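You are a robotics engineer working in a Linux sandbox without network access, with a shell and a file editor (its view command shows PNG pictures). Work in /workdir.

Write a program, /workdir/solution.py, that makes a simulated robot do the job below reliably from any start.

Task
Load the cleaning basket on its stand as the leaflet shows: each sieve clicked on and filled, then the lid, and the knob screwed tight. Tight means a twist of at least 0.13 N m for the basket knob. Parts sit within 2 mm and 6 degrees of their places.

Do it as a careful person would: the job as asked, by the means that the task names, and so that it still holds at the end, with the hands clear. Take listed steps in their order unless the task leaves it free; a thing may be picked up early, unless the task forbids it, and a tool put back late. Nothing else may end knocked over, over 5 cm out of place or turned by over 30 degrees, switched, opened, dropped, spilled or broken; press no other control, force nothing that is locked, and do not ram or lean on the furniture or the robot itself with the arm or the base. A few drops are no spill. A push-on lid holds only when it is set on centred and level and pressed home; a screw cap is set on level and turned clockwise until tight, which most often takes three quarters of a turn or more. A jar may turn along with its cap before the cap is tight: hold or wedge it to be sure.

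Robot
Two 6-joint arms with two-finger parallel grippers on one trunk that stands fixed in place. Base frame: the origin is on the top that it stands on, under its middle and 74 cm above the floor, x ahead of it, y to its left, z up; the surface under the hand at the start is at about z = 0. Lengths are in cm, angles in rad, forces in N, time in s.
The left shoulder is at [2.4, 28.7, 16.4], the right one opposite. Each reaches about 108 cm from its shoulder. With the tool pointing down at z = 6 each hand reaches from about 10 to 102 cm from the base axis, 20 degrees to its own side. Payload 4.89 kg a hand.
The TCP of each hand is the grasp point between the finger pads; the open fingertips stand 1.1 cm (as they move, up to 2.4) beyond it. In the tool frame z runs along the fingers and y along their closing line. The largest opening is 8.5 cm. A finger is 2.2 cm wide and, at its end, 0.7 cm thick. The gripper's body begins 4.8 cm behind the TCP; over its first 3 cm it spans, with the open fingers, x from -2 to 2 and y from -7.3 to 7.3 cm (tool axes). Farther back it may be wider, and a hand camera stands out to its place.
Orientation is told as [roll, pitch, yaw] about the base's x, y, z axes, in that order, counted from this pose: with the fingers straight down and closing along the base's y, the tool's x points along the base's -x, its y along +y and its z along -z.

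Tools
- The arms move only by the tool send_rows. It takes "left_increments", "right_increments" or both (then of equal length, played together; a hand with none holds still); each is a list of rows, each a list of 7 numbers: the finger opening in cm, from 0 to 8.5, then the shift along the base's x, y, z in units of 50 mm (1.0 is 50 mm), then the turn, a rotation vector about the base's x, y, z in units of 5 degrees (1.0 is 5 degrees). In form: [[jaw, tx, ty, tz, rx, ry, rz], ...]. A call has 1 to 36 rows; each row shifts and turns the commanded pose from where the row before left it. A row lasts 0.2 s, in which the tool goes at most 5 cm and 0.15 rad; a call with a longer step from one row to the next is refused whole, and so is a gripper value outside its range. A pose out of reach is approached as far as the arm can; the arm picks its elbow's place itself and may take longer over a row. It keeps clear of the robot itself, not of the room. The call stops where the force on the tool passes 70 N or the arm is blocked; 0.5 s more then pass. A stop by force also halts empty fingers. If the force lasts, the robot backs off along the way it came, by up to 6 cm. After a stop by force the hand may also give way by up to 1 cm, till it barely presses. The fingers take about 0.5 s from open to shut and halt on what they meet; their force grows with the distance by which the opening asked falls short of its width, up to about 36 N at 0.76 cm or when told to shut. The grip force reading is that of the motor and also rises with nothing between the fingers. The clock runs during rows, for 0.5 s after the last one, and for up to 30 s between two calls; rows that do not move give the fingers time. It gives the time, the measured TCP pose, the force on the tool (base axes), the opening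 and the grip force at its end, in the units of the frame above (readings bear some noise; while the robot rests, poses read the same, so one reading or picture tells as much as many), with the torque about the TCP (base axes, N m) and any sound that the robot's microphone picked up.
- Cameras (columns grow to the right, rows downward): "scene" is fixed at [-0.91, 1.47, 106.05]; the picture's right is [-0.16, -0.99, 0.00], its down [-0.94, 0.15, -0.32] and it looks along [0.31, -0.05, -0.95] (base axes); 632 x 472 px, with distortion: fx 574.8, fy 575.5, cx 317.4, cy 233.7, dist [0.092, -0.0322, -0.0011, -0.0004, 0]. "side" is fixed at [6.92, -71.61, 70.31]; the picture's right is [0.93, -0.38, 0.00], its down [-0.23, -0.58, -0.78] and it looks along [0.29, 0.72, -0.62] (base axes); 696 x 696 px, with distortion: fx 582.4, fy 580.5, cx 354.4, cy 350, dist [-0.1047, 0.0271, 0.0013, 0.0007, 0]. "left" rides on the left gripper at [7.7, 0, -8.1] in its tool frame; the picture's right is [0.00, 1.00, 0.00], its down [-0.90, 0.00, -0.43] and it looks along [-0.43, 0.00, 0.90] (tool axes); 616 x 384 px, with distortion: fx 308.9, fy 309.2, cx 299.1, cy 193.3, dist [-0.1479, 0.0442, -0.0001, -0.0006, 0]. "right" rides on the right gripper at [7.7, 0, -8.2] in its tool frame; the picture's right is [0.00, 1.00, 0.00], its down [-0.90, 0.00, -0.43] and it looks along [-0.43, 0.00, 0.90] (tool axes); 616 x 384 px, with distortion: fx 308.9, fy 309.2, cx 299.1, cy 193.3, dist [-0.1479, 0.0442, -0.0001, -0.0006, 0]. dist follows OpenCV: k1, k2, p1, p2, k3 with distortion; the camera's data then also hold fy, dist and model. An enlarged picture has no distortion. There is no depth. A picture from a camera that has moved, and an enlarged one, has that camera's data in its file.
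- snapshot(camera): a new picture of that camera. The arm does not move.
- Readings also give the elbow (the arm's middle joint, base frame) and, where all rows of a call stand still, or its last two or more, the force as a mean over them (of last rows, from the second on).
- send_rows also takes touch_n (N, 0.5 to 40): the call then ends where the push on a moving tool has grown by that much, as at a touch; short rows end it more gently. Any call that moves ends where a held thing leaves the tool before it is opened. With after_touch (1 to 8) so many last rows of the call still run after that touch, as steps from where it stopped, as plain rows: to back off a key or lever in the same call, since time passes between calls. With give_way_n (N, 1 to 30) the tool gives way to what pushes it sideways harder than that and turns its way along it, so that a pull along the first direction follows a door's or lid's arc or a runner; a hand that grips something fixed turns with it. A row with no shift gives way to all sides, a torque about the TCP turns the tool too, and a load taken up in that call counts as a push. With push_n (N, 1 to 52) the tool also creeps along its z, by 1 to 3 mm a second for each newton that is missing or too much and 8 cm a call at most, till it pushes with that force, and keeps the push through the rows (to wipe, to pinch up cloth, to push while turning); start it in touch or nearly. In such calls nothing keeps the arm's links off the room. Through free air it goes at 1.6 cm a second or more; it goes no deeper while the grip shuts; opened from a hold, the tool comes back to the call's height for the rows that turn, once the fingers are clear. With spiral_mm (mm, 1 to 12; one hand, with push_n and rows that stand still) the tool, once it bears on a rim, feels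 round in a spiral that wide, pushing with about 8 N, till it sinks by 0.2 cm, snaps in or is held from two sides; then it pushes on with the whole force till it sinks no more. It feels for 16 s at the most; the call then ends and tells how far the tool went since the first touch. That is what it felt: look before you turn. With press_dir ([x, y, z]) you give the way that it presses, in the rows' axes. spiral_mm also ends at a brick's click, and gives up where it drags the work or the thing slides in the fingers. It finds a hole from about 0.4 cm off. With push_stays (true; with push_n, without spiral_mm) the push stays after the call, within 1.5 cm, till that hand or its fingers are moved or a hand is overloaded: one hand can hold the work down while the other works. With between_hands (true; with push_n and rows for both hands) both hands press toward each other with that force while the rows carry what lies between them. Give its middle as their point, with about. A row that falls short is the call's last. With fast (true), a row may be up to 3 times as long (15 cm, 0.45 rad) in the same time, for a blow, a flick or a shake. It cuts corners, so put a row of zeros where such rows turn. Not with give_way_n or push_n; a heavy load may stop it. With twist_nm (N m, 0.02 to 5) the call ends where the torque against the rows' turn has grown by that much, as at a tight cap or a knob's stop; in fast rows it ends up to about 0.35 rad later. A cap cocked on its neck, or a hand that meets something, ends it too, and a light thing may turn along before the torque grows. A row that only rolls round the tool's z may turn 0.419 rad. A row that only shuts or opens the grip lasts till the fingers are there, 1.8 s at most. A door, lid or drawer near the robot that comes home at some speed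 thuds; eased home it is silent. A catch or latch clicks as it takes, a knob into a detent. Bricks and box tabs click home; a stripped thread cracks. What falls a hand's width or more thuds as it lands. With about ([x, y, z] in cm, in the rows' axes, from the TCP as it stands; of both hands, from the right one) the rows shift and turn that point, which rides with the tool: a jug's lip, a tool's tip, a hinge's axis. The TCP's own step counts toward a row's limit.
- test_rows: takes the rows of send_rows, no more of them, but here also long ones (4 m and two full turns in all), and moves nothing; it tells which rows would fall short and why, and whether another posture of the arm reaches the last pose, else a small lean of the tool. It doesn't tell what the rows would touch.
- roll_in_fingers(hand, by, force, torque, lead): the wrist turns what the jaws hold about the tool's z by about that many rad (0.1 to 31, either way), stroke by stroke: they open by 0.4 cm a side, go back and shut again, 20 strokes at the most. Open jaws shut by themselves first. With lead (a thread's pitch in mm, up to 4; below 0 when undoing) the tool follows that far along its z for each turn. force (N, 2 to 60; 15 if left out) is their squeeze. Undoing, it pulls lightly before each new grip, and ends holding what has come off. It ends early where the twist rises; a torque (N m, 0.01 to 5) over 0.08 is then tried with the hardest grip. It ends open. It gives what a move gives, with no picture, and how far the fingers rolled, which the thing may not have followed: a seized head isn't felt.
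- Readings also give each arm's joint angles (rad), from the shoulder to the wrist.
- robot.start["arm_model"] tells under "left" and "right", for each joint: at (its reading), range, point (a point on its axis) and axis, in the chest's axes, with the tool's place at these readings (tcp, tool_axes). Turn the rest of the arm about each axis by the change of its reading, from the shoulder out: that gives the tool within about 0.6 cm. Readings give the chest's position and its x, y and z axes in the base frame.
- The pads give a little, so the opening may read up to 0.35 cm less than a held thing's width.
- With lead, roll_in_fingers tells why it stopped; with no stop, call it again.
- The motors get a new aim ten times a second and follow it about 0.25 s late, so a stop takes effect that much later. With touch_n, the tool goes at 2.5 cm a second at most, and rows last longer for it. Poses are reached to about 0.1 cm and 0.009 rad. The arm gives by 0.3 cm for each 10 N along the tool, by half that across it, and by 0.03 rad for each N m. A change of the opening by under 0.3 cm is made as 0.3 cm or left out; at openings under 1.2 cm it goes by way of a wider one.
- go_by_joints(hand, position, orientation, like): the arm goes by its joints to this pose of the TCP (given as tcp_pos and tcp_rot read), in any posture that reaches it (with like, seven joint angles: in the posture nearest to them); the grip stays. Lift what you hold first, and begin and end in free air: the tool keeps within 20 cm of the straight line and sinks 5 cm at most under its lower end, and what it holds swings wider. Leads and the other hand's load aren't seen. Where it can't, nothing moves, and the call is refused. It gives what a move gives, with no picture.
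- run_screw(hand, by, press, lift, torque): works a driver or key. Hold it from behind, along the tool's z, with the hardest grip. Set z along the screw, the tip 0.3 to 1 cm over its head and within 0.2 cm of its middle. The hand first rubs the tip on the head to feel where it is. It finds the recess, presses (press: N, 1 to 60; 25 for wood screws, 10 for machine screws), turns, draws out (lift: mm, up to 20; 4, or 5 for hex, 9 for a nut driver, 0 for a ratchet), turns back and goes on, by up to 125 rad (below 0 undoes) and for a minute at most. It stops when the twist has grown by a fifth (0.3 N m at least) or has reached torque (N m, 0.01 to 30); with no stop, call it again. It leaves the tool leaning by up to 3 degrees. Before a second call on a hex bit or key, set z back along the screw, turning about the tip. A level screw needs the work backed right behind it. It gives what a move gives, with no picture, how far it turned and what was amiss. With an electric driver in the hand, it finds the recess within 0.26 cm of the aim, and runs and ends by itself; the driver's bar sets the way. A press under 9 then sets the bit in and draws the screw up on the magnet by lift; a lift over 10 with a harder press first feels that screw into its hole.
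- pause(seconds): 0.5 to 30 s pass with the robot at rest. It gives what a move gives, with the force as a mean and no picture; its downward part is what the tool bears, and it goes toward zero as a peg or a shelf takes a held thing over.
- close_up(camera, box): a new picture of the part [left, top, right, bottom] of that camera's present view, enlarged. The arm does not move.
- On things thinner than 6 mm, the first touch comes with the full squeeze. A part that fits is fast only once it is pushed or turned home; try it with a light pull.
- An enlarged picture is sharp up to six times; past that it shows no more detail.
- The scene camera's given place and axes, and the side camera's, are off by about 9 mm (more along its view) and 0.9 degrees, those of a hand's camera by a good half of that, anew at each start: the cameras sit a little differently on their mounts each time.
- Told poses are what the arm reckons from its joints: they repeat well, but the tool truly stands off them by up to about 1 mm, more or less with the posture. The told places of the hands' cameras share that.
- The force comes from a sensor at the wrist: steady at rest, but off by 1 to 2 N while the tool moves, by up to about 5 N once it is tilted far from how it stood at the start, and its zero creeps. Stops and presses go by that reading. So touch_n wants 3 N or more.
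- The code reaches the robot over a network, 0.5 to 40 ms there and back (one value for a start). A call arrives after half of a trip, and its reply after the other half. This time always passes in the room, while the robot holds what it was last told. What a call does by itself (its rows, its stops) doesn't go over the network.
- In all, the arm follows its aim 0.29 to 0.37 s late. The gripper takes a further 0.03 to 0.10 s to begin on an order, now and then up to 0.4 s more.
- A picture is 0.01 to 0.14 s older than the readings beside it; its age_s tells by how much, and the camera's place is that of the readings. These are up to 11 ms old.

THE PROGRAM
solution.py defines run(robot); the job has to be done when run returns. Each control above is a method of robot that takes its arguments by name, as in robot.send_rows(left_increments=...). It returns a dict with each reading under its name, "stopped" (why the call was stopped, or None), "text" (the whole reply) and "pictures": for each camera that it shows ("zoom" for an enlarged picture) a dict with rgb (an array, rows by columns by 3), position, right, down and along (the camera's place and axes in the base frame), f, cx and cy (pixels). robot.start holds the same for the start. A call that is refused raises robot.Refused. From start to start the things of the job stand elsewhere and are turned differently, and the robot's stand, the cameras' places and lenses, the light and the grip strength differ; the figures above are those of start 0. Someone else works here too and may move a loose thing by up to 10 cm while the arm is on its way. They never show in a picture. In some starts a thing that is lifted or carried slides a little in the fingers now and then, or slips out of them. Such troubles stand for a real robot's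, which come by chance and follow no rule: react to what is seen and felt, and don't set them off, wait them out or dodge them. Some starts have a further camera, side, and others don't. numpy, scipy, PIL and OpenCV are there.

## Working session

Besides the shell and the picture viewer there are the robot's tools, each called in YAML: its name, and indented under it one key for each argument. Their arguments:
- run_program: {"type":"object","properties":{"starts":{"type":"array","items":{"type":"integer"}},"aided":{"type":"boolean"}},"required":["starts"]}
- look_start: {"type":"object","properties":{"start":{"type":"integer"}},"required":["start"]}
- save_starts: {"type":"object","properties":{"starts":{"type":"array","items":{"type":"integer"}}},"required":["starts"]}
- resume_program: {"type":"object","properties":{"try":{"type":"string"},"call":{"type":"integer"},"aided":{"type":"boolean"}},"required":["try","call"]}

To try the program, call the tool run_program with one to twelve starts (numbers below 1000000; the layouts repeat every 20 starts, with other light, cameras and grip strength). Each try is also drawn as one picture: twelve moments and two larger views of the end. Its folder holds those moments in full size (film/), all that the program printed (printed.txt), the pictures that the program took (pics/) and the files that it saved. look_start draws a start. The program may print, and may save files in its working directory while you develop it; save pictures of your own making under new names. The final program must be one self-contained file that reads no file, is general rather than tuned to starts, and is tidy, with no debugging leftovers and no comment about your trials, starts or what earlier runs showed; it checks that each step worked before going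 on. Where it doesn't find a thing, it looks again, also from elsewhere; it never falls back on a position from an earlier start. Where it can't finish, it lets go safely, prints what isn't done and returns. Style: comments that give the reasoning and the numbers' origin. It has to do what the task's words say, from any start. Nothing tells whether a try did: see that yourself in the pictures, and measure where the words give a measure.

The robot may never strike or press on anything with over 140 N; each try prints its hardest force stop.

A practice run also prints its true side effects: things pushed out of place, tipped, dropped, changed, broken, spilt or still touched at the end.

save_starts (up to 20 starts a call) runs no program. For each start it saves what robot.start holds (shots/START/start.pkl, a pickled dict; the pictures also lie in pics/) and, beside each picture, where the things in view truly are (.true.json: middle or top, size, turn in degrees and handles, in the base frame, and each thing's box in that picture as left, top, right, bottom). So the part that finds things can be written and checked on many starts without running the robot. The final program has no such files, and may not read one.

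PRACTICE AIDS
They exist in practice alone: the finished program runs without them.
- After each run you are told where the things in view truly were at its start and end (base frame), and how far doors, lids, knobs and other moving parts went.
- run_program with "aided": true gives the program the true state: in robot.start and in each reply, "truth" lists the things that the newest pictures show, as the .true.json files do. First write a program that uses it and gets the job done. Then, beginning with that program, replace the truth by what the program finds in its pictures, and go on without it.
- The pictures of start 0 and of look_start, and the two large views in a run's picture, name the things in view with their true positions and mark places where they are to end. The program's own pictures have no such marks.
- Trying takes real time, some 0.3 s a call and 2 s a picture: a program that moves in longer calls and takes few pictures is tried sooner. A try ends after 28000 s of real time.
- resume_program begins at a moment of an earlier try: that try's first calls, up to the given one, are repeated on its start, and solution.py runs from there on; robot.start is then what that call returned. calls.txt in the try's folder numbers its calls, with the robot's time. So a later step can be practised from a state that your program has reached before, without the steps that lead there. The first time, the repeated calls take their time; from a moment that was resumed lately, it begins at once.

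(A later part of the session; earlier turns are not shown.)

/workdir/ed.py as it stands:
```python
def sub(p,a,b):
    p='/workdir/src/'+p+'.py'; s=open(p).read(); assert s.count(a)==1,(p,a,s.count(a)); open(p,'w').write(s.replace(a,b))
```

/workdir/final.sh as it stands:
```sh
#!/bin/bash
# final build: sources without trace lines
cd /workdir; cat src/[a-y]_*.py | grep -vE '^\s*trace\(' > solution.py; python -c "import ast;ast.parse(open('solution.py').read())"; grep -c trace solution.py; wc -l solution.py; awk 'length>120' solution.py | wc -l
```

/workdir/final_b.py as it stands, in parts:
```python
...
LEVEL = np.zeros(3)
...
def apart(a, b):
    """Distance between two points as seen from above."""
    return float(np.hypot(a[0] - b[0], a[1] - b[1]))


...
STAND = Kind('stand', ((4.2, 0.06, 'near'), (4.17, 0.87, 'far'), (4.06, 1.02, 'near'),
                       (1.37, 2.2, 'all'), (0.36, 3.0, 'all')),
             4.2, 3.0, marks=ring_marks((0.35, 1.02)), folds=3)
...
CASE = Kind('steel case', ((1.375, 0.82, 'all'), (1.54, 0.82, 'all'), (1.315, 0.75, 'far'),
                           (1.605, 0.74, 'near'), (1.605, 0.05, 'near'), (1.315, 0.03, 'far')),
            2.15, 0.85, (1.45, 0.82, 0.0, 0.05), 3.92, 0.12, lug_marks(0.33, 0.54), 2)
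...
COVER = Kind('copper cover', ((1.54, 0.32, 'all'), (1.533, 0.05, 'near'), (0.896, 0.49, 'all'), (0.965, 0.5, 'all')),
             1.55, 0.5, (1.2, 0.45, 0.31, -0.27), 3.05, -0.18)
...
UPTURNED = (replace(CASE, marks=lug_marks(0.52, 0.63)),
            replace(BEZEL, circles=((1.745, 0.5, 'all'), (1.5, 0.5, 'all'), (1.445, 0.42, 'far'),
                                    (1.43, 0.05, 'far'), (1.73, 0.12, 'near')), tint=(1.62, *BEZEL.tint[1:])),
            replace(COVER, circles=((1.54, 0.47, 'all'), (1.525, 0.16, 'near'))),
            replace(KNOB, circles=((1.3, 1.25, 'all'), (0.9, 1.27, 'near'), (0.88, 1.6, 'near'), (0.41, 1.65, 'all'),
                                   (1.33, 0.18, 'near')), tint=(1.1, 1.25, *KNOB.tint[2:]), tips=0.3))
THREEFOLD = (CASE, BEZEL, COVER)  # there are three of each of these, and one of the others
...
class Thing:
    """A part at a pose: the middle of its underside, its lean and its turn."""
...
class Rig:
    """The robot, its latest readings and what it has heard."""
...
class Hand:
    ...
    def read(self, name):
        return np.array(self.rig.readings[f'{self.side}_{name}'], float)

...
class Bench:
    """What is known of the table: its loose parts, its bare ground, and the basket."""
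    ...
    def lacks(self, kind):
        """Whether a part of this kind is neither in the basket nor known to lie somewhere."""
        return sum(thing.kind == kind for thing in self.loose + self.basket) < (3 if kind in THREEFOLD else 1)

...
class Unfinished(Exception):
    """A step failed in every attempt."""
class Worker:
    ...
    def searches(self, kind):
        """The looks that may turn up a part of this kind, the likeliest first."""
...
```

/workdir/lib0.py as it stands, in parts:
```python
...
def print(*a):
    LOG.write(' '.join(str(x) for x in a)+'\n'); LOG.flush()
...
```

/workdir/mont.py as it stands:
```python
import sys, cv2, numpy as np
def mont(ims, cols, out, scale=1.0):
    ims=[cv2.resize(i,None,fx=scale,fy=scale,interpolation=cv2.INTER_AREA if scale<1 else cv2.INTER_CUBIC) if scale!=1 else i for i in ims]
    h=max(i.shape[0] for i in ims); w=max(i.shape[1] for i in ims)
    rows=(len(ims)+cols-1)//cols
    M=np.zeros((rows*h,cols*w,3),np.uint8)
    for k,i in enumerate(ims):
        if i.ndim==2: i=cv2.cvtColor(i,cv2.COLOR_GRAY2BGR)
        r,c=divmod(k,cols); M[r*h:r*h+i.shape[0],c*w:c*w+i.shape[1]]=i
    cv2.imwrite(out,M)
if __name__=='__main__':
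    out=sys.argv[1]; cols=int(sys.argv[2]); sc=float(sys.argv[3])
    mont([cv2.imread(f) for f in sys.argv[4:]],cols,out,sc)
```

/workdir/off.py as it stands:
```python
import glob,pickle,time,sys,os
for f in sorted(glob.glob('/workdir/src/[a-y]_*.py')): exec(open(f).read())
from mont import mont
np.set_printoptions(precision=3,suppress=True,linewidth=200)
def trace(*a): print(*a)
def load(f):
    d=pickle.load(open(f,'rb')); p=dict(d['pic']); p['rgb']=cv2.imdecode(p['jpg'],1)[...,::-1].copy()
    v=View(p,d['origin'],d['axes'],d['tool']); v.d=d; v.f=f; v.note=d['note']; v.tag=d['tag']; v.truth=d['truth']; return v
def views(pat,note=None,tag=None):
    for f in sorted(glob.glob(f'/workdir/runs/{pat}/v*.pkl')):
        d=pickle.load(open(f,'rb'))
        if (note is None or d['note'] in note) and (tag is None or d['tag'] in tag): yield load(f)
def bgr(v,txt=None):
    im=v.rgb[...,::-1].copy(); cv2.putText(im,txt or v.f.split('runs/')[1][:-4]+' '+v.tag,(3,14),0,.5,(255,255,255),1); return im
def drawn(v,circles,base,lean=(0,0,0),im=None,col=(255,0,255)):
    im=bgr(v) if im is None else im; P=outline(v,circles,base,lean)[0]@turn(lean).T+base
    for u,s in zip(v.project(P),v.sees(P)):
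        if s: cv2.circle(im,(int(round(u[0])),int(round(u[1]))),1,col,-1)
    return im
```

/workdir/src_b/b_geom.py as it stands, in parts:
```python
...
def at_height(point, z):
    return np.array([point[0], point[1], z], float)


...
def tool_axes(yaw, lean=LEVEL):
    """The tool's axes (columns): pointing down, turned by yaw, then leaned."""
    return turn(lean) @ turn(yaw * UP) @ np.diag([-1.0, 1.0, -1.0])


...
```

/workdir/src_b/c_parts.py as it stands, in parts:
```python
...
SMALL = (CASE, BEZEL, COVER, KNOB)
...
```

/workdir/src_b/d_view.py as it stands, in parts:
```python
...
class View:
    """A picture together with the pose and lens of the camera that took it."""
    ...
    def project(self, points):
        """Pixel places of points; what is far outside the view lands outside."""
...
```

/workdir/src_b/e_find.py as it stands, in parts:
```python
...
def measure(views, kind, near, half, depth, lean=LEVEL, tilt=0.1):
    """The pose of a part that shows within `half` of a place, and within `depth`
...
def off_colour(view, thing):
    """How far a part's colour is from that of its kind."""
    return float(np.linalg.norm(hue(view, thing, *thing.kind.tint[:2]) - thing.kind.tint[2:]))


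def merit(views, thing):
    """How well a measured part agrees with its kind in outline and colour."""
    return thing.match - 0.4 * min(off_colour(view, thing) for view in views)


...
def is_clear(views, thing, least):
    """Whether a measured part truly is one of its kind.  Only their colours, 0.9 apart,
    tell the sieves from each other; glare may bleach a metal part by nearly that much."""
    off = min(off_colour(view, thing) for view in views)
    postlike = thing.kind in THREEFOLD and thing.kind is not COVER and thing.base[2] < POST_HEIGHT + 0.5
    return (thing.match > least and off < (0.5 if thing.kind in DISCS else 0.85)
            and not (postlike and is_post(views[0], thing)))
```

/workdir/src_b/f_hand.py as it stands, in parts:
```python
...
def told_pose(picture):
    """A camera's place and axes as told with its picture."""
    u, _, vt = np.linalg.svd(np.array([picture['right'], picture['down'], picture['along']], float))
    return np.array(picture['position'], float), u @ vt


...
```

View /workdir/v/a.png

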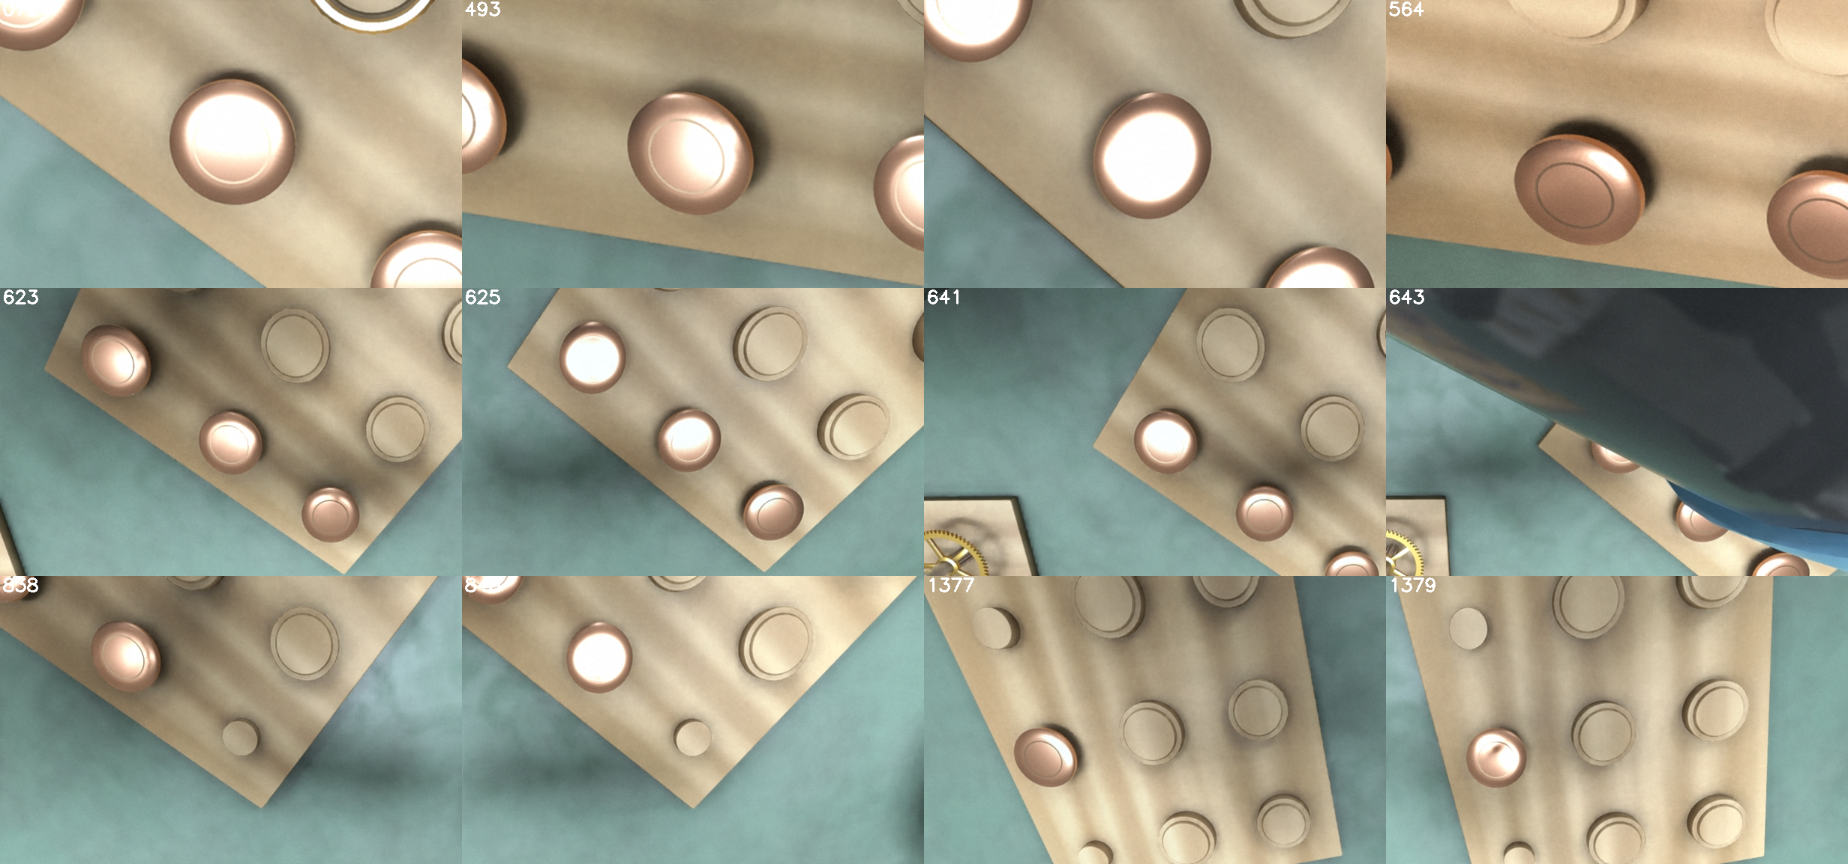

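```bash
cd /workdir && cat > k1.py <<'EOF'
from off import *
import json
P=np.array([23.6,-23.9,1.9]); D='/workdir/runs/038_start326/pics/'
def V(n):
    c=json.load(open(D+f'{n:03d}_zoom.json')); c['rgb']=cv2.imread(D+f'{n:03d}_zoom.png')[...,::-1].copy(); o,a=told_pose(c)
    return View(c,o,a,(o+[0,0,50],tool_axes(0),8.5))
L=[]
for j in sorted(glob.glob(D+'*_zoom.json'),key=lambda f:int(f.split('/')[-1].split('_')[0])):
    c=json.load(open(j)); l=np.array([c['right'],c['down'],c['along']])@(P-c['position']); u=l[:2]/l[2]*c['f']+[c['cx'],c['cy']]
    if l[2]>0 and np.abs(u/[616,384]-0.5).max()<0.3 and c['position'][2]>40: L.append(int(j.split('/')[-1].split('_')[0]))
print(L)
for n in (72,493,522,564):
    v=V(n); v.sees=lambda p,v=v:np.all((v.project(p)>2)&(v.project(p)<v.size-3),-1)
    for k in SMALL:
        t=measure([v],k,at_height(P,0.9),1.2,1.1,tilt=0.05); print(n,k.name,t.base,round(t.match,2),round(off_colour(v,t),2),round(merit([v],t),2),bool(is_clear([v],t,0.6)))
EOF
timeout 100 python k1.py
```

```text
[72, 459, 493, 502, 503, 522, 529, 564, 698, 734, 739, 755, 793, 1020, 1048, 1084, 1256, 1283, 1492, 1515, 1555, 1715, 1717, 1745, 1784, 1951, 1975, 2015, 2179, 2204, 2239, 2415, 2438, 2475, 2641, 2665, 2705, 2869, 2895, 2935, 3101, 3108, 3132, 3170, 3330, 3338, 3361, 3398, 3562, 3564, 3590, 3628]
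72 steel case [ 23.909 -24.019  -0.316] 0.6 0.35 0.46 False
72 gold bezel [ 24.245 -24.18   -0.325] 0.55 0.21 0.47 False
72 copper cover [ 23.895 -24.001  -0.268] 0.46 0.16 0.4 False
72 basket knob [ 22.945 -23.913   2.001] 0.45 0.53 0.24 False
493 steel case [ 23.813 -23.541   1.935] 0.57 0.34 0.43 False
493 gold bezel [ 23.82  -24.65   -0.194] 0.53 0.24 0.43 False
493 copper cover [ 23.837 -23.968   0.839] 0.58 0.13 0.53 False
493 basket knob [ 23.853 -23.415   0.914] 0.55 0.49 0.35 False
522 steel case [ 23.62 -24.21   1.88] 0.65 0.38 0.5 True
522 gold bezel [ 23.69  -23.745  -0.267] 0.54 0.21 0.46 False
522 copper cover [ 23.602 -24.311   0.976] 0.45 0.1 0.4 False
522 basket knob [ 23.582 -24.665   1.485] 0.44 0.5 0.24 False
564 steel case [ 24.037 -23.696  -0.021] 0.46 0.44 0.28 False
564 gold bezel [ 24.128 -24.003  -0.183] 0.46 0.22 0.38 False
564 copper cover [ 24.056 -23.774   0.389] 0.91 0.02 0.9 True
564 basket knob [ 23.854 -22.809   0.948] 0.24 0.46 0.05 False
```

```bash
cd /workdir && python - <<'EOF'
from ed import sub
sub('g_bench','''    def lacks(self, kind):
        """Whether a part of this kind is neither in the basket nor known to lie somewhere."""
        return sum(thing.kind == kind for thing in self.loose + self.basket) < (3 if kind in THREEFOLD else 1)
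''','''    def lacks(self, kind):
        """Whether a part of this kind is neither in the basket nor known to lie somewhere."""
        return sum(thing.kind == kind for thing in self.loose + self.basket) < (3 if kind in THREEFOLD else 1)

    def needs(self, kind):
        """Whether the basket still lacks a part of this kind.  Glare can make one metal part
        look like another, but none that lies about is of a kind that is all loaded."""
        return sum(thing.kind == kind for thing in self.basket) < (3 if kind in THREEFOLD else 1)
''')
sub('g_bench',"if is_clear([view], thing, 0.6) and apart(thing.base, self.stand) > 5:","if is_clear([view], thing, 0.6) and self.needs(thing.kind) and apart(thing.base, self.stand) > 5:")
sub('i_work','''        for search, *arguments in self.searches(kind):
''','''        self.bench.loose = [thing for thing in self.bench.loose if self.bench.needs(thing.kind)]
        for search, *arguments in self.searches(kind):
''')
sub('i_work','''        if not things:
''','''        if not things:
            self.bench.loose = []  # it may have been taken for another part, so all get a fresh look
''')
EOF
./final.sh && cp solution.py final_c.py && diff final_b.py final_c.py; cat >> solution.py <<'EOF'


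# ---- temporary stop-watch (not part of the final program)
import time
_T0, _call = time.time(), Rig.call
def _timed(self, name, **arguments):
    if not getattr(self, 'over', False) and (time.time() - _T0 > 46 * 60 or self.readings['t'] > 1400):
        self.over = True
        raise Unfinished('STOP-WATCH')
    return _call(self, name, **arguments)
Rig.call = _timed
EOF
python -c "exec(open('solution.py').read()); b=Bench(); b.basket=[Thing(STAND,LEVEL)]+[Thing(CASE,LEVEL)]*3; print(b.needs(CASE),b.needs(COVER),b.needs(UPTURNED[0]))"
```

```text
0
1601 solution.py
0
850a851,855
>     def needs(self, kind):
>         """Whether the basket still lacks a part of this kind.  Glare can make one metal part
>         look like another, but none that lies about is of a kind that is all loaded."""
>         return sum(thing.kind == kind for thing in self.basket) < (3 if kind in THREEFOLD else 1)
> 
898c903
<                 if is_clear([view], thing, 0.6) and apart(thing.base, self.stand) > 5:
---
>                 if is_clear([view], thing, 0.6) and self.needs(thing.kind) and apart(thing.base, self.stand) > 5:
1168a1174
>         self.bench.loose = [thing for thing in self.bench.loose if self.bench.needs(thing.kind)]
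1178a1185
>             self.bench.loose = []  # it may have been taken for another part, so all get a fresh look
False True False
```

run_program:
  starts: [326,331,106,107,110,112,114,115,116,118,126]

```text
start 326: the program crashed; ended at 1359 s after 885 calls; force stops 0; side effects: none; picture: runs/039_start326/film.png
truly, at the start (base frame, cm): empty steel case middle [18.7, -12.1, 2.0], turned -149.0 degrees; empty steel case middle [14.8, -17.0, 2.0], turned -124.0 degrees; empty steel case middle [11.0, -21.8, 2.0], turned -99.0 degrees; gold bezel middle [23.1, -15.6, 1.8], turned -149.0 degrees; gold bezel middle [19.2, -20.4, 1.8], turned -124.0 degrees; gold bezel middle [15.4, -25.3, 1.8], turned -99.0 degrees; copper case cover middle [27.5, -19.1, 1.8], turned -149.0 degrees; copper case cover middle [23.6, -23.9, 1.8], turned -124.0 degrees; copper case cover middle [19.7, -28.8, 1.8], turned -99.0 degrees; gauze lid middle [44.7, 1.4, 0.6], turned -95.0 degrees; red rimmed sieve middle [19.6, 14.4, 1.6], turned -56.0 degrees; yellow rimmed sieve middle [36.8, 31.0, 1.6], turned 53.0 degrees; blue rimmed sieve middle [42.6, 14.9, 2.2], turned -92.0 degrees; basket knob middle [35.9, -8.7, 0.9], turned 171.0 degrees; basket leaflet middle [63.3, -4.7, 13.3], turned -89.0 degrees; winding key middle [38.9, -41.2, 2.3], turned -90.0 degrees
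truly, at the end (base frame, cm): empty steel case middle [33.5, 0.1, 2.9], turned -89.0 degrees; empty steel case middle [28.9, 2.7, 2.9], turned -149.0 degrees; empty steel case middle [29.0, -2.7, 2.9], turned -29.0 degrees; gold bezel middle [33.6, 0.1, 5.0], turned -147.0 degrees; gold bezel middle [28.8, 2.7, 5.0], turned 179.0 degrees; gold bezel middle [29.0, -2.8, 5.0], turned -37.0 degrees; copper case cover middle [33.7, 0.0, 7.4], turned -147.0 degrees; copper case cover middle [28.9, 2.6, 7.4], turned 179.0 degrees; copper case cover middle [29.0, -2.8, 7.4], turned -38.0 degrees; gauze lid middle [30.5, 0.0, 9.7], turned -83.0 degrees; red rimmed sieve middle [30.5, 0.0, 3.8], turned -89.0 degrees; yellow rimmed sieve middle [30.5, 0.0, 6.1], turned 32.0 degrees; blue rimmed sieve middle [30.5, 0.0, 9.0], turned -88.0 degrees; basket knob middle [30.5, 0.0, 11.0], turned 156.0 degrees; case parts board middle [19.2, -20.4, 0.9], turned -129.0 degrees; basket leaflet middle [63.3, -4.7, 13.3], turned -89.0 degrees
The basket is loaded and its knob is tight.
Traceback (most recent call last):
  File "solution.py", line 1599, in run
    job.park(hand)
    ~~~~~~~~^^^^^^
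  File "solution.py", line 1084, in park
    hand.travel(hand.rest)
    ~~~~~~~~~~~^^^^^^^^^^^
  File "solution.py", line 721, in travel
    self.go(*self.route(goal))
    ~~~~~~~^^^^^^^^^^^^^^^^^^^
  File "solution.py", line 698, in go
    stopped = self.send(self.rows(poses, step) + [self.row()])['stopped']
              ~~~~~~~~~^^^^^^^^^^^^^^^^^^^^^^^^^^^^^^^^^^^^^^^
  File "solution.py", line 679, in send
    reply = self.rig.call('send_rows', **{f'{self.side}_increments': rows[first:first + 36]},
  File "solution.py", line 1610, in _timed
    raise Unfinished('STOP-WATCH')
<run_path>.Unfinished: STOP-WATCH

start 331: the program ran to its end; ended at 1077 s after 755 calls; force stops 0; side effects: none; picture: runs/039_start331/film.png
truly, at the start (base frame, cm): empty steel case middle [19.4, -9.5, 2.0], turned -149.0 degrees; empty steel case middle [15.5, -14.3, 2.0], turned -124.0 degrees; empty steel case middle [11.6, -19.1, 2.0], turned -99.0 degrees; gold bezel middle [23.7, -13.0, 1.8], turned -149.0 degrees; gold bezel middle [19.8, -17.8, 1.8], turned -124.0 degrees; gold bezel middle [15.9, -22.6, 1.8], turned -99.0 degrees; copper case cover middle [28.1, -16.6, 1.8], turned -149.0 degrees; copper case cover middle [24.2, -21.4, 1.8], turned -124.0 degrees; copper case cover middle [20.2, -26.2, 1.8], turned -99.0 degrees; gauze lid middle [42.8, -8.1, 0.6], turned -119.0 degrees; red rimmed sieve middle [17.0, 13.6, 1.6], turned -71.0 degrees; yellow rimmed sieve middle [42.9, 29.4, 1.6], turned 0.0 degrees; blue rimmed sieve middle [42.4, 14.7, 2.2], turned -99.0 degrees; basket knob middle [20.4, 2.9, 0.9], turned 147.0 degrees; winding key middle [38.9, -41.2, 2.3], turned -90.0 degrees; ratchet wheel middle [38.9, -47.8, 1.2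], turned -90.0 degrees
truly, at the end (base frame, cm): empty steel case middle [33.5, 0.1, 2.9], turned -89.0 degrees; empty steel case middle [28.9, 2.7, 2.9], turned -149.0 degrees; empty steel case middle [29.0, -2.7, 2.9], turned -29.0 degrees; gold bezel middle [33.6, 0.1, 5.0], turned -149.0 degrees; gold bezel middle [28.9, 2.7, 5.0], turned 176.0 degrees; gold bezel middle [29.0, -2.8, 5.0], turned -40.0 degrees; copper case cover middle [33.6, 0.1, 7.4], turned -147.0 degrees; copper case cover middle [28.8, 2.6, 7.4], turned 177.0 degrees; copper case cover middle [29.0, -2.7, 7.4], turned -39.0 degrees; gauze lid middle [30.6, 0.0, 9.7], turned -120.0 degrees; red rimmed sieve middle [30.5, 0.0, 3.8], turned -89.0 degrees; yellow rimmed sieve middle [30.5, 0.0, 6.1], turned 31.0 degrees; blue rimmed sieve middle [30.5, 0.0, 9.0], turned -88.0 degrees; basket knob middle [30.5, 0.0, 11.0], turned 130.0 degrees; pallet anchor middle [32.5, -40.7, 2.7], turned -90.0 degrees; winding key middle [38.9, -41.2, 2.3], turned -90.0 degrees
The basket is loaded and its knob is tight.

start 106: the program ran to its end; ended at 1405 s after 898 calls; force stops 0; side effects: none; picture: runs/039_start106/film.png
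truly, at the start (base frame, cm): empty steel case middle [18.7, -12.1, 2.0], turned -149.0 degrees; empty steel case middle [14.8, -17.0, 2.0], turned -124.0 degrees; empty steel case middle [11.0, -21.8, 2.0], turned -99.0 degrees; gold bezel middle [23.1, -15.6, 1.8], turned -149.0 degrees; gold bezel middle [19.2, -20.4, 1.8], turned -124.0 degrees; gold bezel middle [15.4, -25.3, 1.8], turned -99.0 degrees; copper case cover middle [27.5, -19.1, 1.8], turned -149.0 degrees; copper case cover middle [23.6, -23.9, 1.8], turned -124.0 degrees; copper case cover middle [19.7, -28.8, 1.8], turned -99.0 degrees; gauze lid middle [44.6, 1.5, 0.6], turned -95.0 degrees; red rimmed sieve middle [19.6, 14.4, 1.6], turned -56.0 degrees; yellow rimmed sieve middle [36.8, 31.0, 1.6], turned 53.0 degrees; blue rimmed sieve middle [42.6, 14.9, 2.2], turned -92.0 degrees; basket knob middle [35.9, -8.7, 0.9], turned 171.0 degrees; winding key middle [38.9, -41.2, 2.3], turned -90.0 degrees; basket leaflet middle [63.3, -4.7, 13.3], turned -89.0 degrees
truly, at the end (base frame, cm): empty steel case middle [33.6, 0.0, 2.9], turned -89.0 degrees; empty steel case middle [28.9, 2.7, 2.9], turned -149.0 degrees; empty steel case middle [11.1, -10.1, 0.4], turned -98.0 degrees; gold bezel middle [23.1, -15.6, 1.8], turned -149.0 degrees; gold bezel middle [19.2, -20.4, 1.8], turned -124.0 degrees; gold bezel middle [15.4, -25.3, 1.8], turned -99.0 degrees; copper case cover middle [27.5, -19.1, 1.8], turned -149.0 degrees; copper case cover middle [23.6, -23.9, 1.8], turned -124.0 degrees; copper case cover middle [19.7, -28.8, 1.8], turned -99.0 degrees; gauze lid middle [44.6, 1.5, 0.6], turned -95.0 degrees; red rimmed sieve middle [30.5, 0.0, 3.8], turned -89.0 degrees; yellow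 rimmed sieve middle [36.8, 31.0, 1.6], turned 53.0 degrees; blue rimmed sieve middle [42.6, 14.9, 2.2], turned -92.0 degrees; basket knob middle [36.6, -13.3, 0.9], turned 170.0 degrees; pallet anchor middle [32.5, -40.7, 2.7], turned -90.0 degrees; winding key middle [38.9, -41.2, 2.3], turned -90.0 degrees
putting in the steel cases: the steel case is not between the fingers
putting in the steel cases: no good grip on the steel case
putting in the steel cases: no good grip on the steel case
putting in the steel cases: no good grip on the steel case
putting in the steel cases: no good grip on the steel case
putting in the steel cases: no good grip on the steel case
putting in the steel cases: no good grip on the steel case
Not done: STOP-WATCH, and the steps after it.

start 107: the program ran to its end; ended at 807 s after 571 calls; force stops 0; side effects: none; picture: runs/039_start107/film.png
truly, at the start (base frame, cm): empty steel case middle [33.7, -12.7, 2.0], turned -113.0 degrees; empty steel case middle [33.3, -18.9, 2.0], turned -88.0 degrees; empty steel case middle [33.0, -25.1, 2.0], turned -63.0 degrees; gold bezel middle [39.3, -13.0, 1.8], turned -113.0 degrees; gold bezel middle [38.9, -19.2, 1.8], turned -88.0 degrees; gold bezel middle [38.6, -25.4, 1.8], turned -63.0 degrees; copper case cover middle [44.9, -13.3, 1.8], turned -113.0 degrees; copper case cover middle [44.5, -19.5, 1.8], turned -88.0 degrees; copper case cover middle [44.2, -25.7, 1.8], turned -63.0 degrees; gauze lid middle [43.6, -0.4, 0.6], turned 97.0 degrees; red rimmed sieve middle [21.6, 14.4, 1.6], turned -71.0 degrees; yellow rimmed sieve middle [44.0, 35.7, 1.6], turned -47.0 degrees; blue rimmed sieve middle [42.0, 16.0, 2.2], turned -90.0 degrees; basket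 knob middle [20.3, -3.5, 0.9], turned 16.0 degrees; basket leaflet middle [63.6, 0.4, 13.3], turned -91.0 degrees; winding key middle [38.9, -41.2, 2.3], turned -90.0 degrees
truly, at the end (base frame, cm): empty steel case middle [33.5, -0.1, 2.9], turned -91.0 degrees; empty steel case middle [29.0, 2.7, 2.9], turned -150.0 degrees; empty steel case middle [28.9, -2.7, 2.9], turned -31.0 degrees; gold bezel middle [33.6, -0.1, 5.0], turned -114.0 degrees; gold bezel middle [28.9, 2.7, 5.0], turned -149.0 degrees; gold bezel middle [28.9, -2.7, 5.0], turned -4.0 degrees; copper case cover middle [33.6, 0.0, 7.4], turned -114.0 degrees; copper case cover middle [29.0, 2.7, 7.4], turned -149.0 degrees; copper case cover middle [28.9, -2.7, 7.4], turned -2.0 degrees; gauze lid middle [30.5, 0.0, 9.7], turned 128.0 degrees; red rimmed sieve middle [30.5, 0.0, 3.8], turned -90.0 degrees; yellow rimmed sieve middle [30.5, 0.0, 6.1], turned -91.0 degrees; blue rimmed sieve middle [30.5, 0.0, 9.0], turned -91.0 degrees; basket knob middle [30.5, 0.0, 11.0], turned -10.0 degrees; pallet anchor middle [32.5, -40.8, 2.7], turned -90.0 degrees; winding key middle [38.9, -41.2, 2.3], turned -90.0 degrees
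The basket is loaded and its knob is tight.

start 110: the program ran to its end; ended at 1067 s after 803 calls; force stops 0; side effects: none; picture: runs/039_start110/film.png
truly, at the start (base frame, cm): empty steel case middle [16.6, -19.4, 2.0], turned -94.0 degrees; empty steel case middle [18.3, -25.3, 2.0], turned -69.0 degrees; empty steel case middle [20.0, -31.3, 2.0], turned -44.0 degrees; gold bezel middle [22.0, -17.9, 1.8], turned -94.0 degrees; gold bezel middle [23.7, -23.8, 1.8], turned -69.0 degrees; gold bezel middle [25.3, -29.8, 1.8], turned -44.0 degrees; copper case cover middle [27.3, -16.3, 1.8], turned -94.0 degrees; copper case cover middle [29.0, -22.3, 1.8], turned -69.0 degrees; copper case cover middle [30.7, -28.3, 1.8], turned -44.0 degrees; gauze lid middle [38.9, 1.1, 0.6], turned -111.0 degrees; red rimmed sieve middle [14.4, 10.3, 1.6], turned 77.0 degrees; yellow rimmed sieve middle [19.4, 28.5, 1.6], turned 137.0 degrees; blue rimmed sieve middle [40.5, 25.9, 2.2], turned 80.0 degrees; basket knob middle [19.0, -7.5, 0.9], turned -109.0 degrees; basket leaflet middle [58.6, 0.0, 13.3], turned -89.0 degrees; winding key middle [33.9, -41.2, 2.3], turned -90.0 degrees
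truly, at the end (base frame, cm): empty steel case middle [28.6, 0.0, 2.9], turned -89.0 degrees; empty steel case middle [23.9, 2.7, 2.9], turned -150.0 degrees; empty steel case middle [24.0, -2.8, 2.9], turned -29.0 degrees; gold bezel middle [28.6, -0.1, 5.0], turned -94.0 degrees; gold bezel middle [23.9, 2.7, 5.0], turned -129.0 degrees; gold bezel middle [24.0, -2.7, 5.0], turned 16.0 degrees; copper case cover middle [28.6, 0.1, 7.4], turned -93.0 degrees; copper case cover middle [23.9, 2.7, 7.4], turned -129.0 degrees; copper case cover middle [24.0, -2.8, 7.4], turned 17.0 degrees; gauze lid middle [25.6, 0.0, 9.7], turned -89.0 degrees; red rimmed sieve middle [25.5, 0.0, 3.8], turned 31.0 degrees; yellow rimmed sieve middle [25.5, 0.0, 6.1], turned 151.0 degrees; blue rimmed sieve middle [25.5, 0.0, 9.0], turned 31.0 degrees; basket knob middle [25.5, 0.0, 11.0], turned -127.0 degrees; winding key middle [33.9, -41.2, 2.3], turned -90.0 degrees; pallet anchor middle [27.5, -40.8, 2.7], turned -90.0 degrees
putting in the steel cases: the steel case is not between the fingers
The basket is loaded and its knob is tight.

start 112: the program ran to its end; ended at 973 s after 685 calls; force stops 0; side effects: none; picture: runs/039_start112/film.png
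truly, at the start (base frame, cm): empty steel case middle [10.4, -11.1, 2.0], turned -75.0 degrees; empty steel case middle [14.0, -16.2, 2.0], turned -50.0 degrees; empty steel case middle [17.6, -21.3, 2.0], turned -25.0 degrees; gold bezel middle [14.9, -7.9, 1.8], turned -75.0 degrees; gold bezel middle [18.5, -13.0, 1.8], turned -50.0 degrees; gold bezel middle [22.1, -18.0, 1.8], turned -25.0 degrees; copper case cover middle [19.5, -4.7, 1.8], turned -75.0 degrees; copper case cover middle [23.1, -9.7, 1.8], turned -50.0 degrees; copper case cover middle [26.7, -14.8, 1.8], turned -25.0 degrees; gauze lid middle [43.3, 1.9, 0.6], turned -88.0 degrees; red rimmed sieve middle [25.3, 11.5, 1.6], turned -177.0 degrees; yellow rimmed sieve middle [34.3, 33.3, 1.6], turned -147.0 degrees; blue rimmed sieve middle [44.6, 15.8, 2.2], turned -90.0 degrees; basket knob middle [44.0, -25.7, 0.9], turned 102.0 degrees; basket leaflet middle [62.8, 1.0, 13.3], turned -92.0 degrees; winding key middle [38.9, -41.2, 2.3], turned -90.0 degrees
truly, at the end (base frame, cm): empty steel case middle [33.6, 0.0, 2.9], turned -90.0 degrees; empty steel case middle [29.0, 2.7, 2.9], turned -150.0 degrees; empty steel case middle [29.0, -2.8, 2.9], turned -30.0 degrees; gold bezel middle [33.6, 0.0, 5.0], turned -86.0 degrees; gold bezel middle [28.9, 2.7, 5.0], turned -109.0 degrees; gold bezel middle [28.9, -2.7, 5.0], turned 35.0 degrees; copper case cover middle [33.7, 0.0, 7.4], turned -75.0 degrees; copper case cover middle [28.8, 2.7, 7.4], turned -110.0 degrees; copper case cover middle [29.0, -2.7, 7.4], turned 35.0 degrees; gauze lid middle [30.5, 0.0, 9.7], turned -66.0 degrees; red rimmed sieve middle [30.5, 0.0, 3.8], turned 150.0 degrees; yellow rimmed sieve middle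 [30.5, 0.0, 6.1], turned -90.0 degrees; blue rimmed sieve middle [30.5, 0.0, 9.0], turned -89.0 degrees; basket knob middle [30.5, 0.0, 11.0], turned 82.0 degrees; pallet anchor middle [32.5, -40.8, 2.7], turned -90.0 degrees; winding key middle [38.9, -41.2, 2.3], turned -90.0 degrees
clicking on the blue sieve: the blue sieve is not where it was
The basket is loaded and its knob is tight.

start 114: the program ran to its end; ended at 1357 s after 838 calls; force stops 0; side effects: none; picture: runs/039_start114/film.png
truly, at the start (base frame, cm): empty steel case middle [21.8, -15.0, 2.0], turned -130.0 degrees; empty steel case middle [19.7, -20.8, 2.0], turned -105.0 degrees; empty steel case middle [17.5, -26.6, 2.0], turned -80.0 degrees; gold bezel middle [27.1, -17.0, 1.8], turned -130.0 degrees; gold bezel middle [24.9, -22.8, 1.8], turned -105.0 degrees; gold bezel middle [22.7, -28.6, 1.8], turned -80.0 degrees; copper case cover middle [32.3, -18.9, 1.8], turned -130.0 degrees; copper case cover middle [30.2, -24.7, 1.8], turned -105.0 degrees; copper case cover middle [28.0, -30.6, 1.8], turned -80.0 degrees; gauze lid middle [42.2, 4.5, 0.6], turned 165.0 degrees; red rimmed sieve middle [18.8, 9.8, 1.6], turned 173.0 degrees; yellow rimmed sieve middle [23.0, 24.0, 1.6], turned -177.0 degrees; blue rimmed sieve middle [40.2, 20.8, 2.2], turned -86.0 degrees; basket knob middle [39.4, -22.1, 0.9], turned 99.0 degrees; basket leaflet middle [63.2, -2.5, 13.3], turned -91.0 degrees; winding key middle [38.9, -41.2, 2.3], turned -90.0 degrees
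truly, at the end (base frame, cm): empty steel case middle [33.5, 0.0, 2.9], turned -90.0 degrees; empty steel case middle [29.0, 2.8, 2.9], turned -150.0 degrees; empty steel case middle [29.0, -2.8, 2.9], turned -30.0 degrees; gold bezel middle [33.6, -0.1, 5.0], turned -130.0 degrees; gold bezel middle [29.1, 2.8, 5.0], turned -168.0 degrees; gold bezel middle [29.6, -3.3, 5.6], turned -11.0 degrees; copper case cover middle [32.3, -18.9, 1.8], turned -130.0 degrees; copper case cover middle [30.1, -24.7, 1.8], turned -105.0 degrees; copper case cover middle [28.0, -30.6, 1.8], turned -80.0 degrees; gauze lid middle [42.2, 4.5, 0.6], turned 165.0 degrees; red rimmed sieve middle [30.5, 0.0, 3.8], turned 150.0 degrees; yellow rimmed sieve middle [30.5, 0.0, 6.1], turned 148.0 degrees; blue rimmed sieve middle [40.2, 20.8, 2.2], turned -86.0 degrees; basket knob middle [39.4, -22.1, 0.9], turned 99.0 degrees; pallet anchor middle [32.5, -40.7, 2.7], turned -90.0 degrees; winding key middle [38.9, -41.2, 2.3], turned -90.0 degrees
clicking on the yellow sieve: the left hand did not arrive (stopped in row 6 (left hand): the held thing left the tool; the commanded pose is now the measured one)
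clicking on the yellow sieve: the yellow sieve is not between the fingers
clicking on the yellow sieve: the left hand did not arrive (stopped in row 14 (left hand): the held thing left the tool; the commanded pose is now the measured one)
putting in the gold bezels: the right hand did not arrive (stopped in row 17 (right hand): the held thing left the tool; the commanded pose is now the measured one)
putting in the gold bezels: the gold bezel slipped out
putting in the gold bezels: the fingers closed to 3.8 cm on the gold bezel
putting in the gold bezels: the fingers closed to 3.8 cm on the gold bezel
putting in the gold bezels: the fingers closed to 1.0 cm on the gold bezel
putting in the gold bezels: the fingers met something above the gold bezel
putting in the gold bezels: the fingers met something above the gold bezel
putting in the gold bezels: the fingers met something above the gold bezel
putting in the gold bezels: the fingers met something above the gold bezel
putting in the gold bezels: the fingers met something above the gold bezel
putting in the gold bezels: the fingers met something above the gold bezel
putting in the gold bezels: the fingers met something above the gold bezel
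Not done: putting in the gold bezels, and the steps after it.

start 115: the program ran to its end; ended at 1118 s after 848 calls; force stops 1, the hardest at 70 N; side effects: none; picture: runs/039_start115/film.png
truly, at the start (base frame, cm): empty steel case middle [15.8, -24.1, 2.0], turned -92.0 degrees; empty steel case middle [17.7, -30.0, 2.0], turned -67.0 degrees; empty steel case middle [19.7, -35.8, 2.0], turned -42.0 degrees; gold bezel middle [21.1, -22.3, 1.8], turned -92.0 degrees; gold bezel middle [23.0, -28.2, 1.8], turned -67.0 degrees; gold bezel middle [25.0, -34.1, 1.8], turned -42.0 degrees; copper case cover middle [26.4, -20.5, 1.8], turned -92.0 degrees; copper case cover middle [28.3, -26.4, 1.8], turned -67.0 degrees; copper case cover middle [30.3, -32.3, 1.8], turned -42.0 degrees; gauze lid middle [43.6, -8.9, 0.6], turned 59.0 degrees; red rimmed sieve middle [16.2, -2.6, 1.6], turned 174.0 degrees; yellow rimmed sieve middle [26.9, 24.2, 1.6], turned -174.0 degrees; blue rimmed sieve middle [40.3, 9.1, 2.2], turned -105.0 degrees; basket knob middle [26.7, -1.4, 0.9], turned -66.0 degrees; basket leaflet middle [63.3, -8.2, 13.3], turned -91.0 degrees; winding key middle [38.9, -51.2, 2.3], turned -90.0 degrees
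truly, at the end (base frame, cm): empty steel case middle [33.5, -10.0, 2.9], turned -90.0 degrees; empty steel case middle [28.9, -7.4, 2.9], turned -150.0 degrees; empty steel case middle [29.0, -12.8, 2.9], turned -29.0 degrees; gold bezel middle [33.5, -9.9, 5.0], turned -137.0 degrees; gold bezel middle [28.8, -7.3, 5.0], turned -135.0 degrees; gold bezel middle [29.0, -12.7, 5.0], turned 19.0 degrees; copper case cover middle [33.6, -10.0, 7.4], turned -90.0 degrees; copper case cover middle [28.9, -7.4, 7.4], turned -124.0 degrees; copper case cover middle [29.0, -12.7, 7.4], turned 20.0 degrees; gauze lid middle [30.5, -10.1, 9.7], turned 59.0 degrees; red rimmed sieve middle [30.5, -10.0, 3.8], turned 150.0 degrees; yellow rimmed sieve middle [30.5, -10.0, 6.1], turned 151.0 degrees; blue rimmed sieve middle [30.5, -10.0, 9.0], turned -89.0 degrees; basket knob middle [30.5, -10.0, 11.0], turned -62.0 degrees; pallet anchor middle [32.5, -50.8, 2.7], turned -90.0 degrees; winding key middle [38.9, -51.2, 2.3], turned -90.0 degrees
making room: the left hand did not arrive (stopped in row 4 (left hand): the held thing left the tool; the commanded pose is now the measured one)
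setting on the lid: the right hand did not arrive (stopped in row 8 (right hand): the held thing left the tool; the commanded pose is now the measured one)
The basket is loaded and its knob is tight.

start 116: the program ran to its end; ended at 865 s after 668 calls; force stops 0; side effects: none; picture: runs/039_start116/film.png
truly, at the start (base frame, cm): empty steel case middle [23.6, -19.2, 2.0], turned -108.0 degrees; empty steel case middle [23.9, -25.4, 2.0], turned -83.0 degrees; empty steel case middle [24.2, -31.6, 2.0], turned -58.0 degrees; gold bezel middle [29.2, -18.9, 1.8], turned -108.0 degrees; gold bezel middle [29.5, -25.1, 1.8], turned -83.0 degrees; gold bezel middle [29.8, -31.3, 1.8], turned -58.0 degrees; copper case cover middle [34.8, -18.7, 1.8], turned -108.0 degrees; copper case cover middle [35.1, -24.9, 1.8], turned -83.0 degrees; copper case cover middle [35.4, -31.1, 1.8], turned -58.0 degrees; gauze lid middle [37.9, -5.4, 0.6], turned -94.0 degrees; red rimmed sieve middle [19.1, 9.7, 1.6], turned -111.0 degrees; yellow rimmed sieve middle [18.3, 28.4, 1.6], turned -16.0 degrees; blue rimmed sieve middle [39.0, 11.3, 2.2], turned -25.0 degrees; basket knob middle [12.3, -15.3, 0.9], turned 15.0 degrees; basket leaflet middle [57.9, -6.3, 13.3], turned -89.0 degrees; movement leaflet middle [57.6, -75.0, 13.3], turned -90.0 degrees
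truly, at the end (base frame, cm): empty steel case middle [28.6, -5.1, 2.9], turned -90.0 degrees; empty steel case middle [23.9, -2.3, 2.9], turned -150.0 degrees; empty steel case middle [23.9, -7.8, 2.9], turned -30.0 degrees; gold bezel middle [28.5, -5.0, 5.0], turned -108.0 degrees; gold bezel middle [23.8, -2.3, 5.0], turned -142.0 degrees; gold bezel middle [23.9, -7.7, 5.0], turned 3.0 degrees; copper case cover middle [28.5, -5.0, 7.4], turned -106.0 degrees; copper case cover middle [23.9, -2.3, 7.4], turned -140.0 degrees; copper case cover middle [24.0, -7.8, 7.4], turned 5.0 degrees; gauze lid middle [25.6, -5.0, 9.7], turned -61.0 degrees; red rimmed sieve middle [25.5, -5.0, 3.8], turned -90.0 degrees; yellow rimmed sieve middle [25.5, -5.0, 6.1], turned 30.0 degrees; blue rimmed sieve middle [25.5, -5.0, 9.0], turned 31.0 degrees; basket knob middle [25.5, -5.0, 11.0], turned -2.0 degrees; winding key middle [33.9, -46.2, 2.3], turned -90.0 degrees; pallet anchor middle [27.5, -45.8, 2.7], turned -90.0 degrees
The basket is loaded and its knob is tight.

start 118: the program ran to its end; ended at 973 s after 706 calls; force stops 0; side effects: none; picture: runs/039_start118/film.png
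truly, at the start (base frame, cm): empty steel case middle [26.7, -14.2, 2.0], turned -128.0 degrees; empty steel case middle [24.7, -20.1, 2.0], turned -103.0 degrees; empty steel case middle [22.8, -26.0, 2.0], turned -78.0 degrees; gold bezel middle [32.0, -15.9, 1.8], turned -128.0 degrees; gold bezel middle [30.0, -21.8, 1.8], turned -103.0 degrees; gold bezel middle [28.1, -27.7, 1.8], turned -78.0 degrees; copper case cover middle [37.3, -17.7, 1.8], turned -128.0 degrees; copper case cover middle [35.3, -23.6, 1.8], turned -103.0 degrees; copper case cover middle [33.4, -29.5, 1.8], turned -78.0 degrees; gauze lid middle [44.0, -1.7, 0.6], turned -19.0 degrees; red rimmed sieve middle [19.3, 8.8, 1.6], turned 172.0 degrees; yellow rimmed sieve middle [23.2, 40.2, 1.6], turned 70.0 degrees; blue rimmed sieve middle [40.9, 21.4, 2.2], turned -65.0 degrees; basket knob middle [44.4, -13.1, 0.9], turned 147.0 degrees; basket leaflet middle [62.6, 0.0, 13.3], turned -90.0 degrees; winding key middle [38.9, -41.2, 2.3], turned -90.0 degrees
truly, at the end (base frame, cm): empty steel case middle [33.6, 0.0, 2.9], turned -88.0 degrees; empty steel case middle [28.9, 2.7, 2.9], turned -148.0 degrees; empty steel case middle [29.0, -2.8, 2.9], turned -29.0 degrees; gold bezel middle [33.6, 0.0, 5.0], turned -128.0 degrees; gold bezel middle [28.9, 2.6, 5.0], turned -162.0 degrees; gold bezel middle [29.0, -2.8, 5.0], turned -17.0 degrees; copper case cover middle [33.6, 0.0, 7.4], turned -126.0 degrees; copper case cover middle [28.9, 2.7, 7.4], turned -162.0 degrees; copper case cover middle [28.9, -2.7, 7.4], turned -17.0 degrees; gauze lid middle [30.6, 0.0, 9.7], turned -43.0 degrees; red rimmed sieve middle [30.5, 0.0, 3.8], turned 151.0 degrees; yellow rimmed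 sieve middle [30.5, 0.0, 6.1], turned 31.0 degrees; blue rimmed sieve middle [30.5, 0.0, 9.0], turned -89.0 degrees; basket knob middle [30.5, 0.0, 11.0], turned 130.0 degrees; pallet anchor middle [32.5, -40.8, 2.7], turned -90.0 degrees; winding key middle [38.9, -41.2, 2.3], turned -90.0 degrees
putting in the steel cases: the steel case would not go onto its seat
The basket is loaded and its knob is tight.

start 126: the program ran to its end; ended at 1397 s after 897 calls; force stops 0; side effects: none; picture: runs/039_start126/film.png
truly, at the start (base frame, cm): empty steel case middle [18.7, -12.1, 2.0], turned -149.0 degrees; empty steel case middle [14.8, -17.0, 2.0], turned -124.0 degrees; empty steel case middle [11.0, -21.8, 2.0], turned -99.0 degrees; gold bezel middle [23.1, -15.6, 1.8], turned -149.0 degrees; gold bezel middle [19.2, -20.4, 1.8], turned -124.0 degrees; gold bezel middle [15.4, -25.3, 1.8], turned -99.0 degrees; copper case cover middle [27.5, -19.1, 1.8], turned -149.0 degrees; copper case cover middle [23.6, -23.9, 1.8], turned -124.0 degrees; copper case cover middle [19.7, -28.8, 1.8], turned -99.0 degrees; gauze lid middle [44.7, 1.4, 0.6], turned -95.0 degrees; red rimmed sieve middle [19.6, 14.4, 1.6], turned -56.0 degrees; yellow rimmed sieve middle [36.8, 31.0, 1.6], turned 53.0 degrees; blue rimmed sieve middle [42.6, 14.9, 2.2], turned -92.0 degrees; basket knob middle [35.9, -8.7, 0.9], turned 171.0 degrees; basket leaflet middle [63.3, -4.7, 13.3], turned -89.0 degrees; winding key middle [38.9, -41.2, 2.3], turned -90.0 degrees
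truly, at the end (base frame, cm): empty steel case middle [33.6, 0.2, 2.9], turned -89.0 degrees; empty steel case middle [28.9, 2.6, 2.9], turned -149.0 degrees; empty steel case middle [29.0, -2.7, 2.9], turned -28.0 degrees; gold bezel middle [33.5, 0.1, 5.0], turned -148.0 degrees; gold bezel middle [28.9, 2.7, 5.0], turned 177.0 degrees; gold bezel middle [29.1, -2.7, 5.0], turned -39.0 degrees; copper case cover middle [33.6, 0.1, 7.4], turned -142.0 degrees; copper case cover middle [28.8, 2.7, 7.4], turned -68.0 degrees; copper case cover middle [29.0, -2.8, 7.4], turned -37.0 degrees; gauze lid middle [30.6, 0.0, 9.7], turned -83.0 degrees; red rimmed sieve middle [30.5, 0.0, 3.8], turned -89.0 degrees; yellow rimmed sieve middle [30.5, 0.0, 6.1], turned 31.0 degrees; blue rimmed sieve middle [30.5, 0.0, 9.0], turned -88.0 degrees; basket knob middle [35.9, -8.7, 0.9], turned 167.0 degrees; pallet anchor middle [32.5, -40.8, 2.7], turned -90.0 degrees; winding key middle [38.9, -41.2, 2.3], turned -90.0 degrees
making room: the right hand did not arrive (stopped in row 4 (right hand): the held thing left the tool; the commanded pose is now the measured one)
putting in the copper covers: the right hand did not arrive (stopped in row 12 (right hand): the held thing left the tool; the commanded pose is now the measured one)
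Not done: STOP-WATCH, and the steps after it.
```

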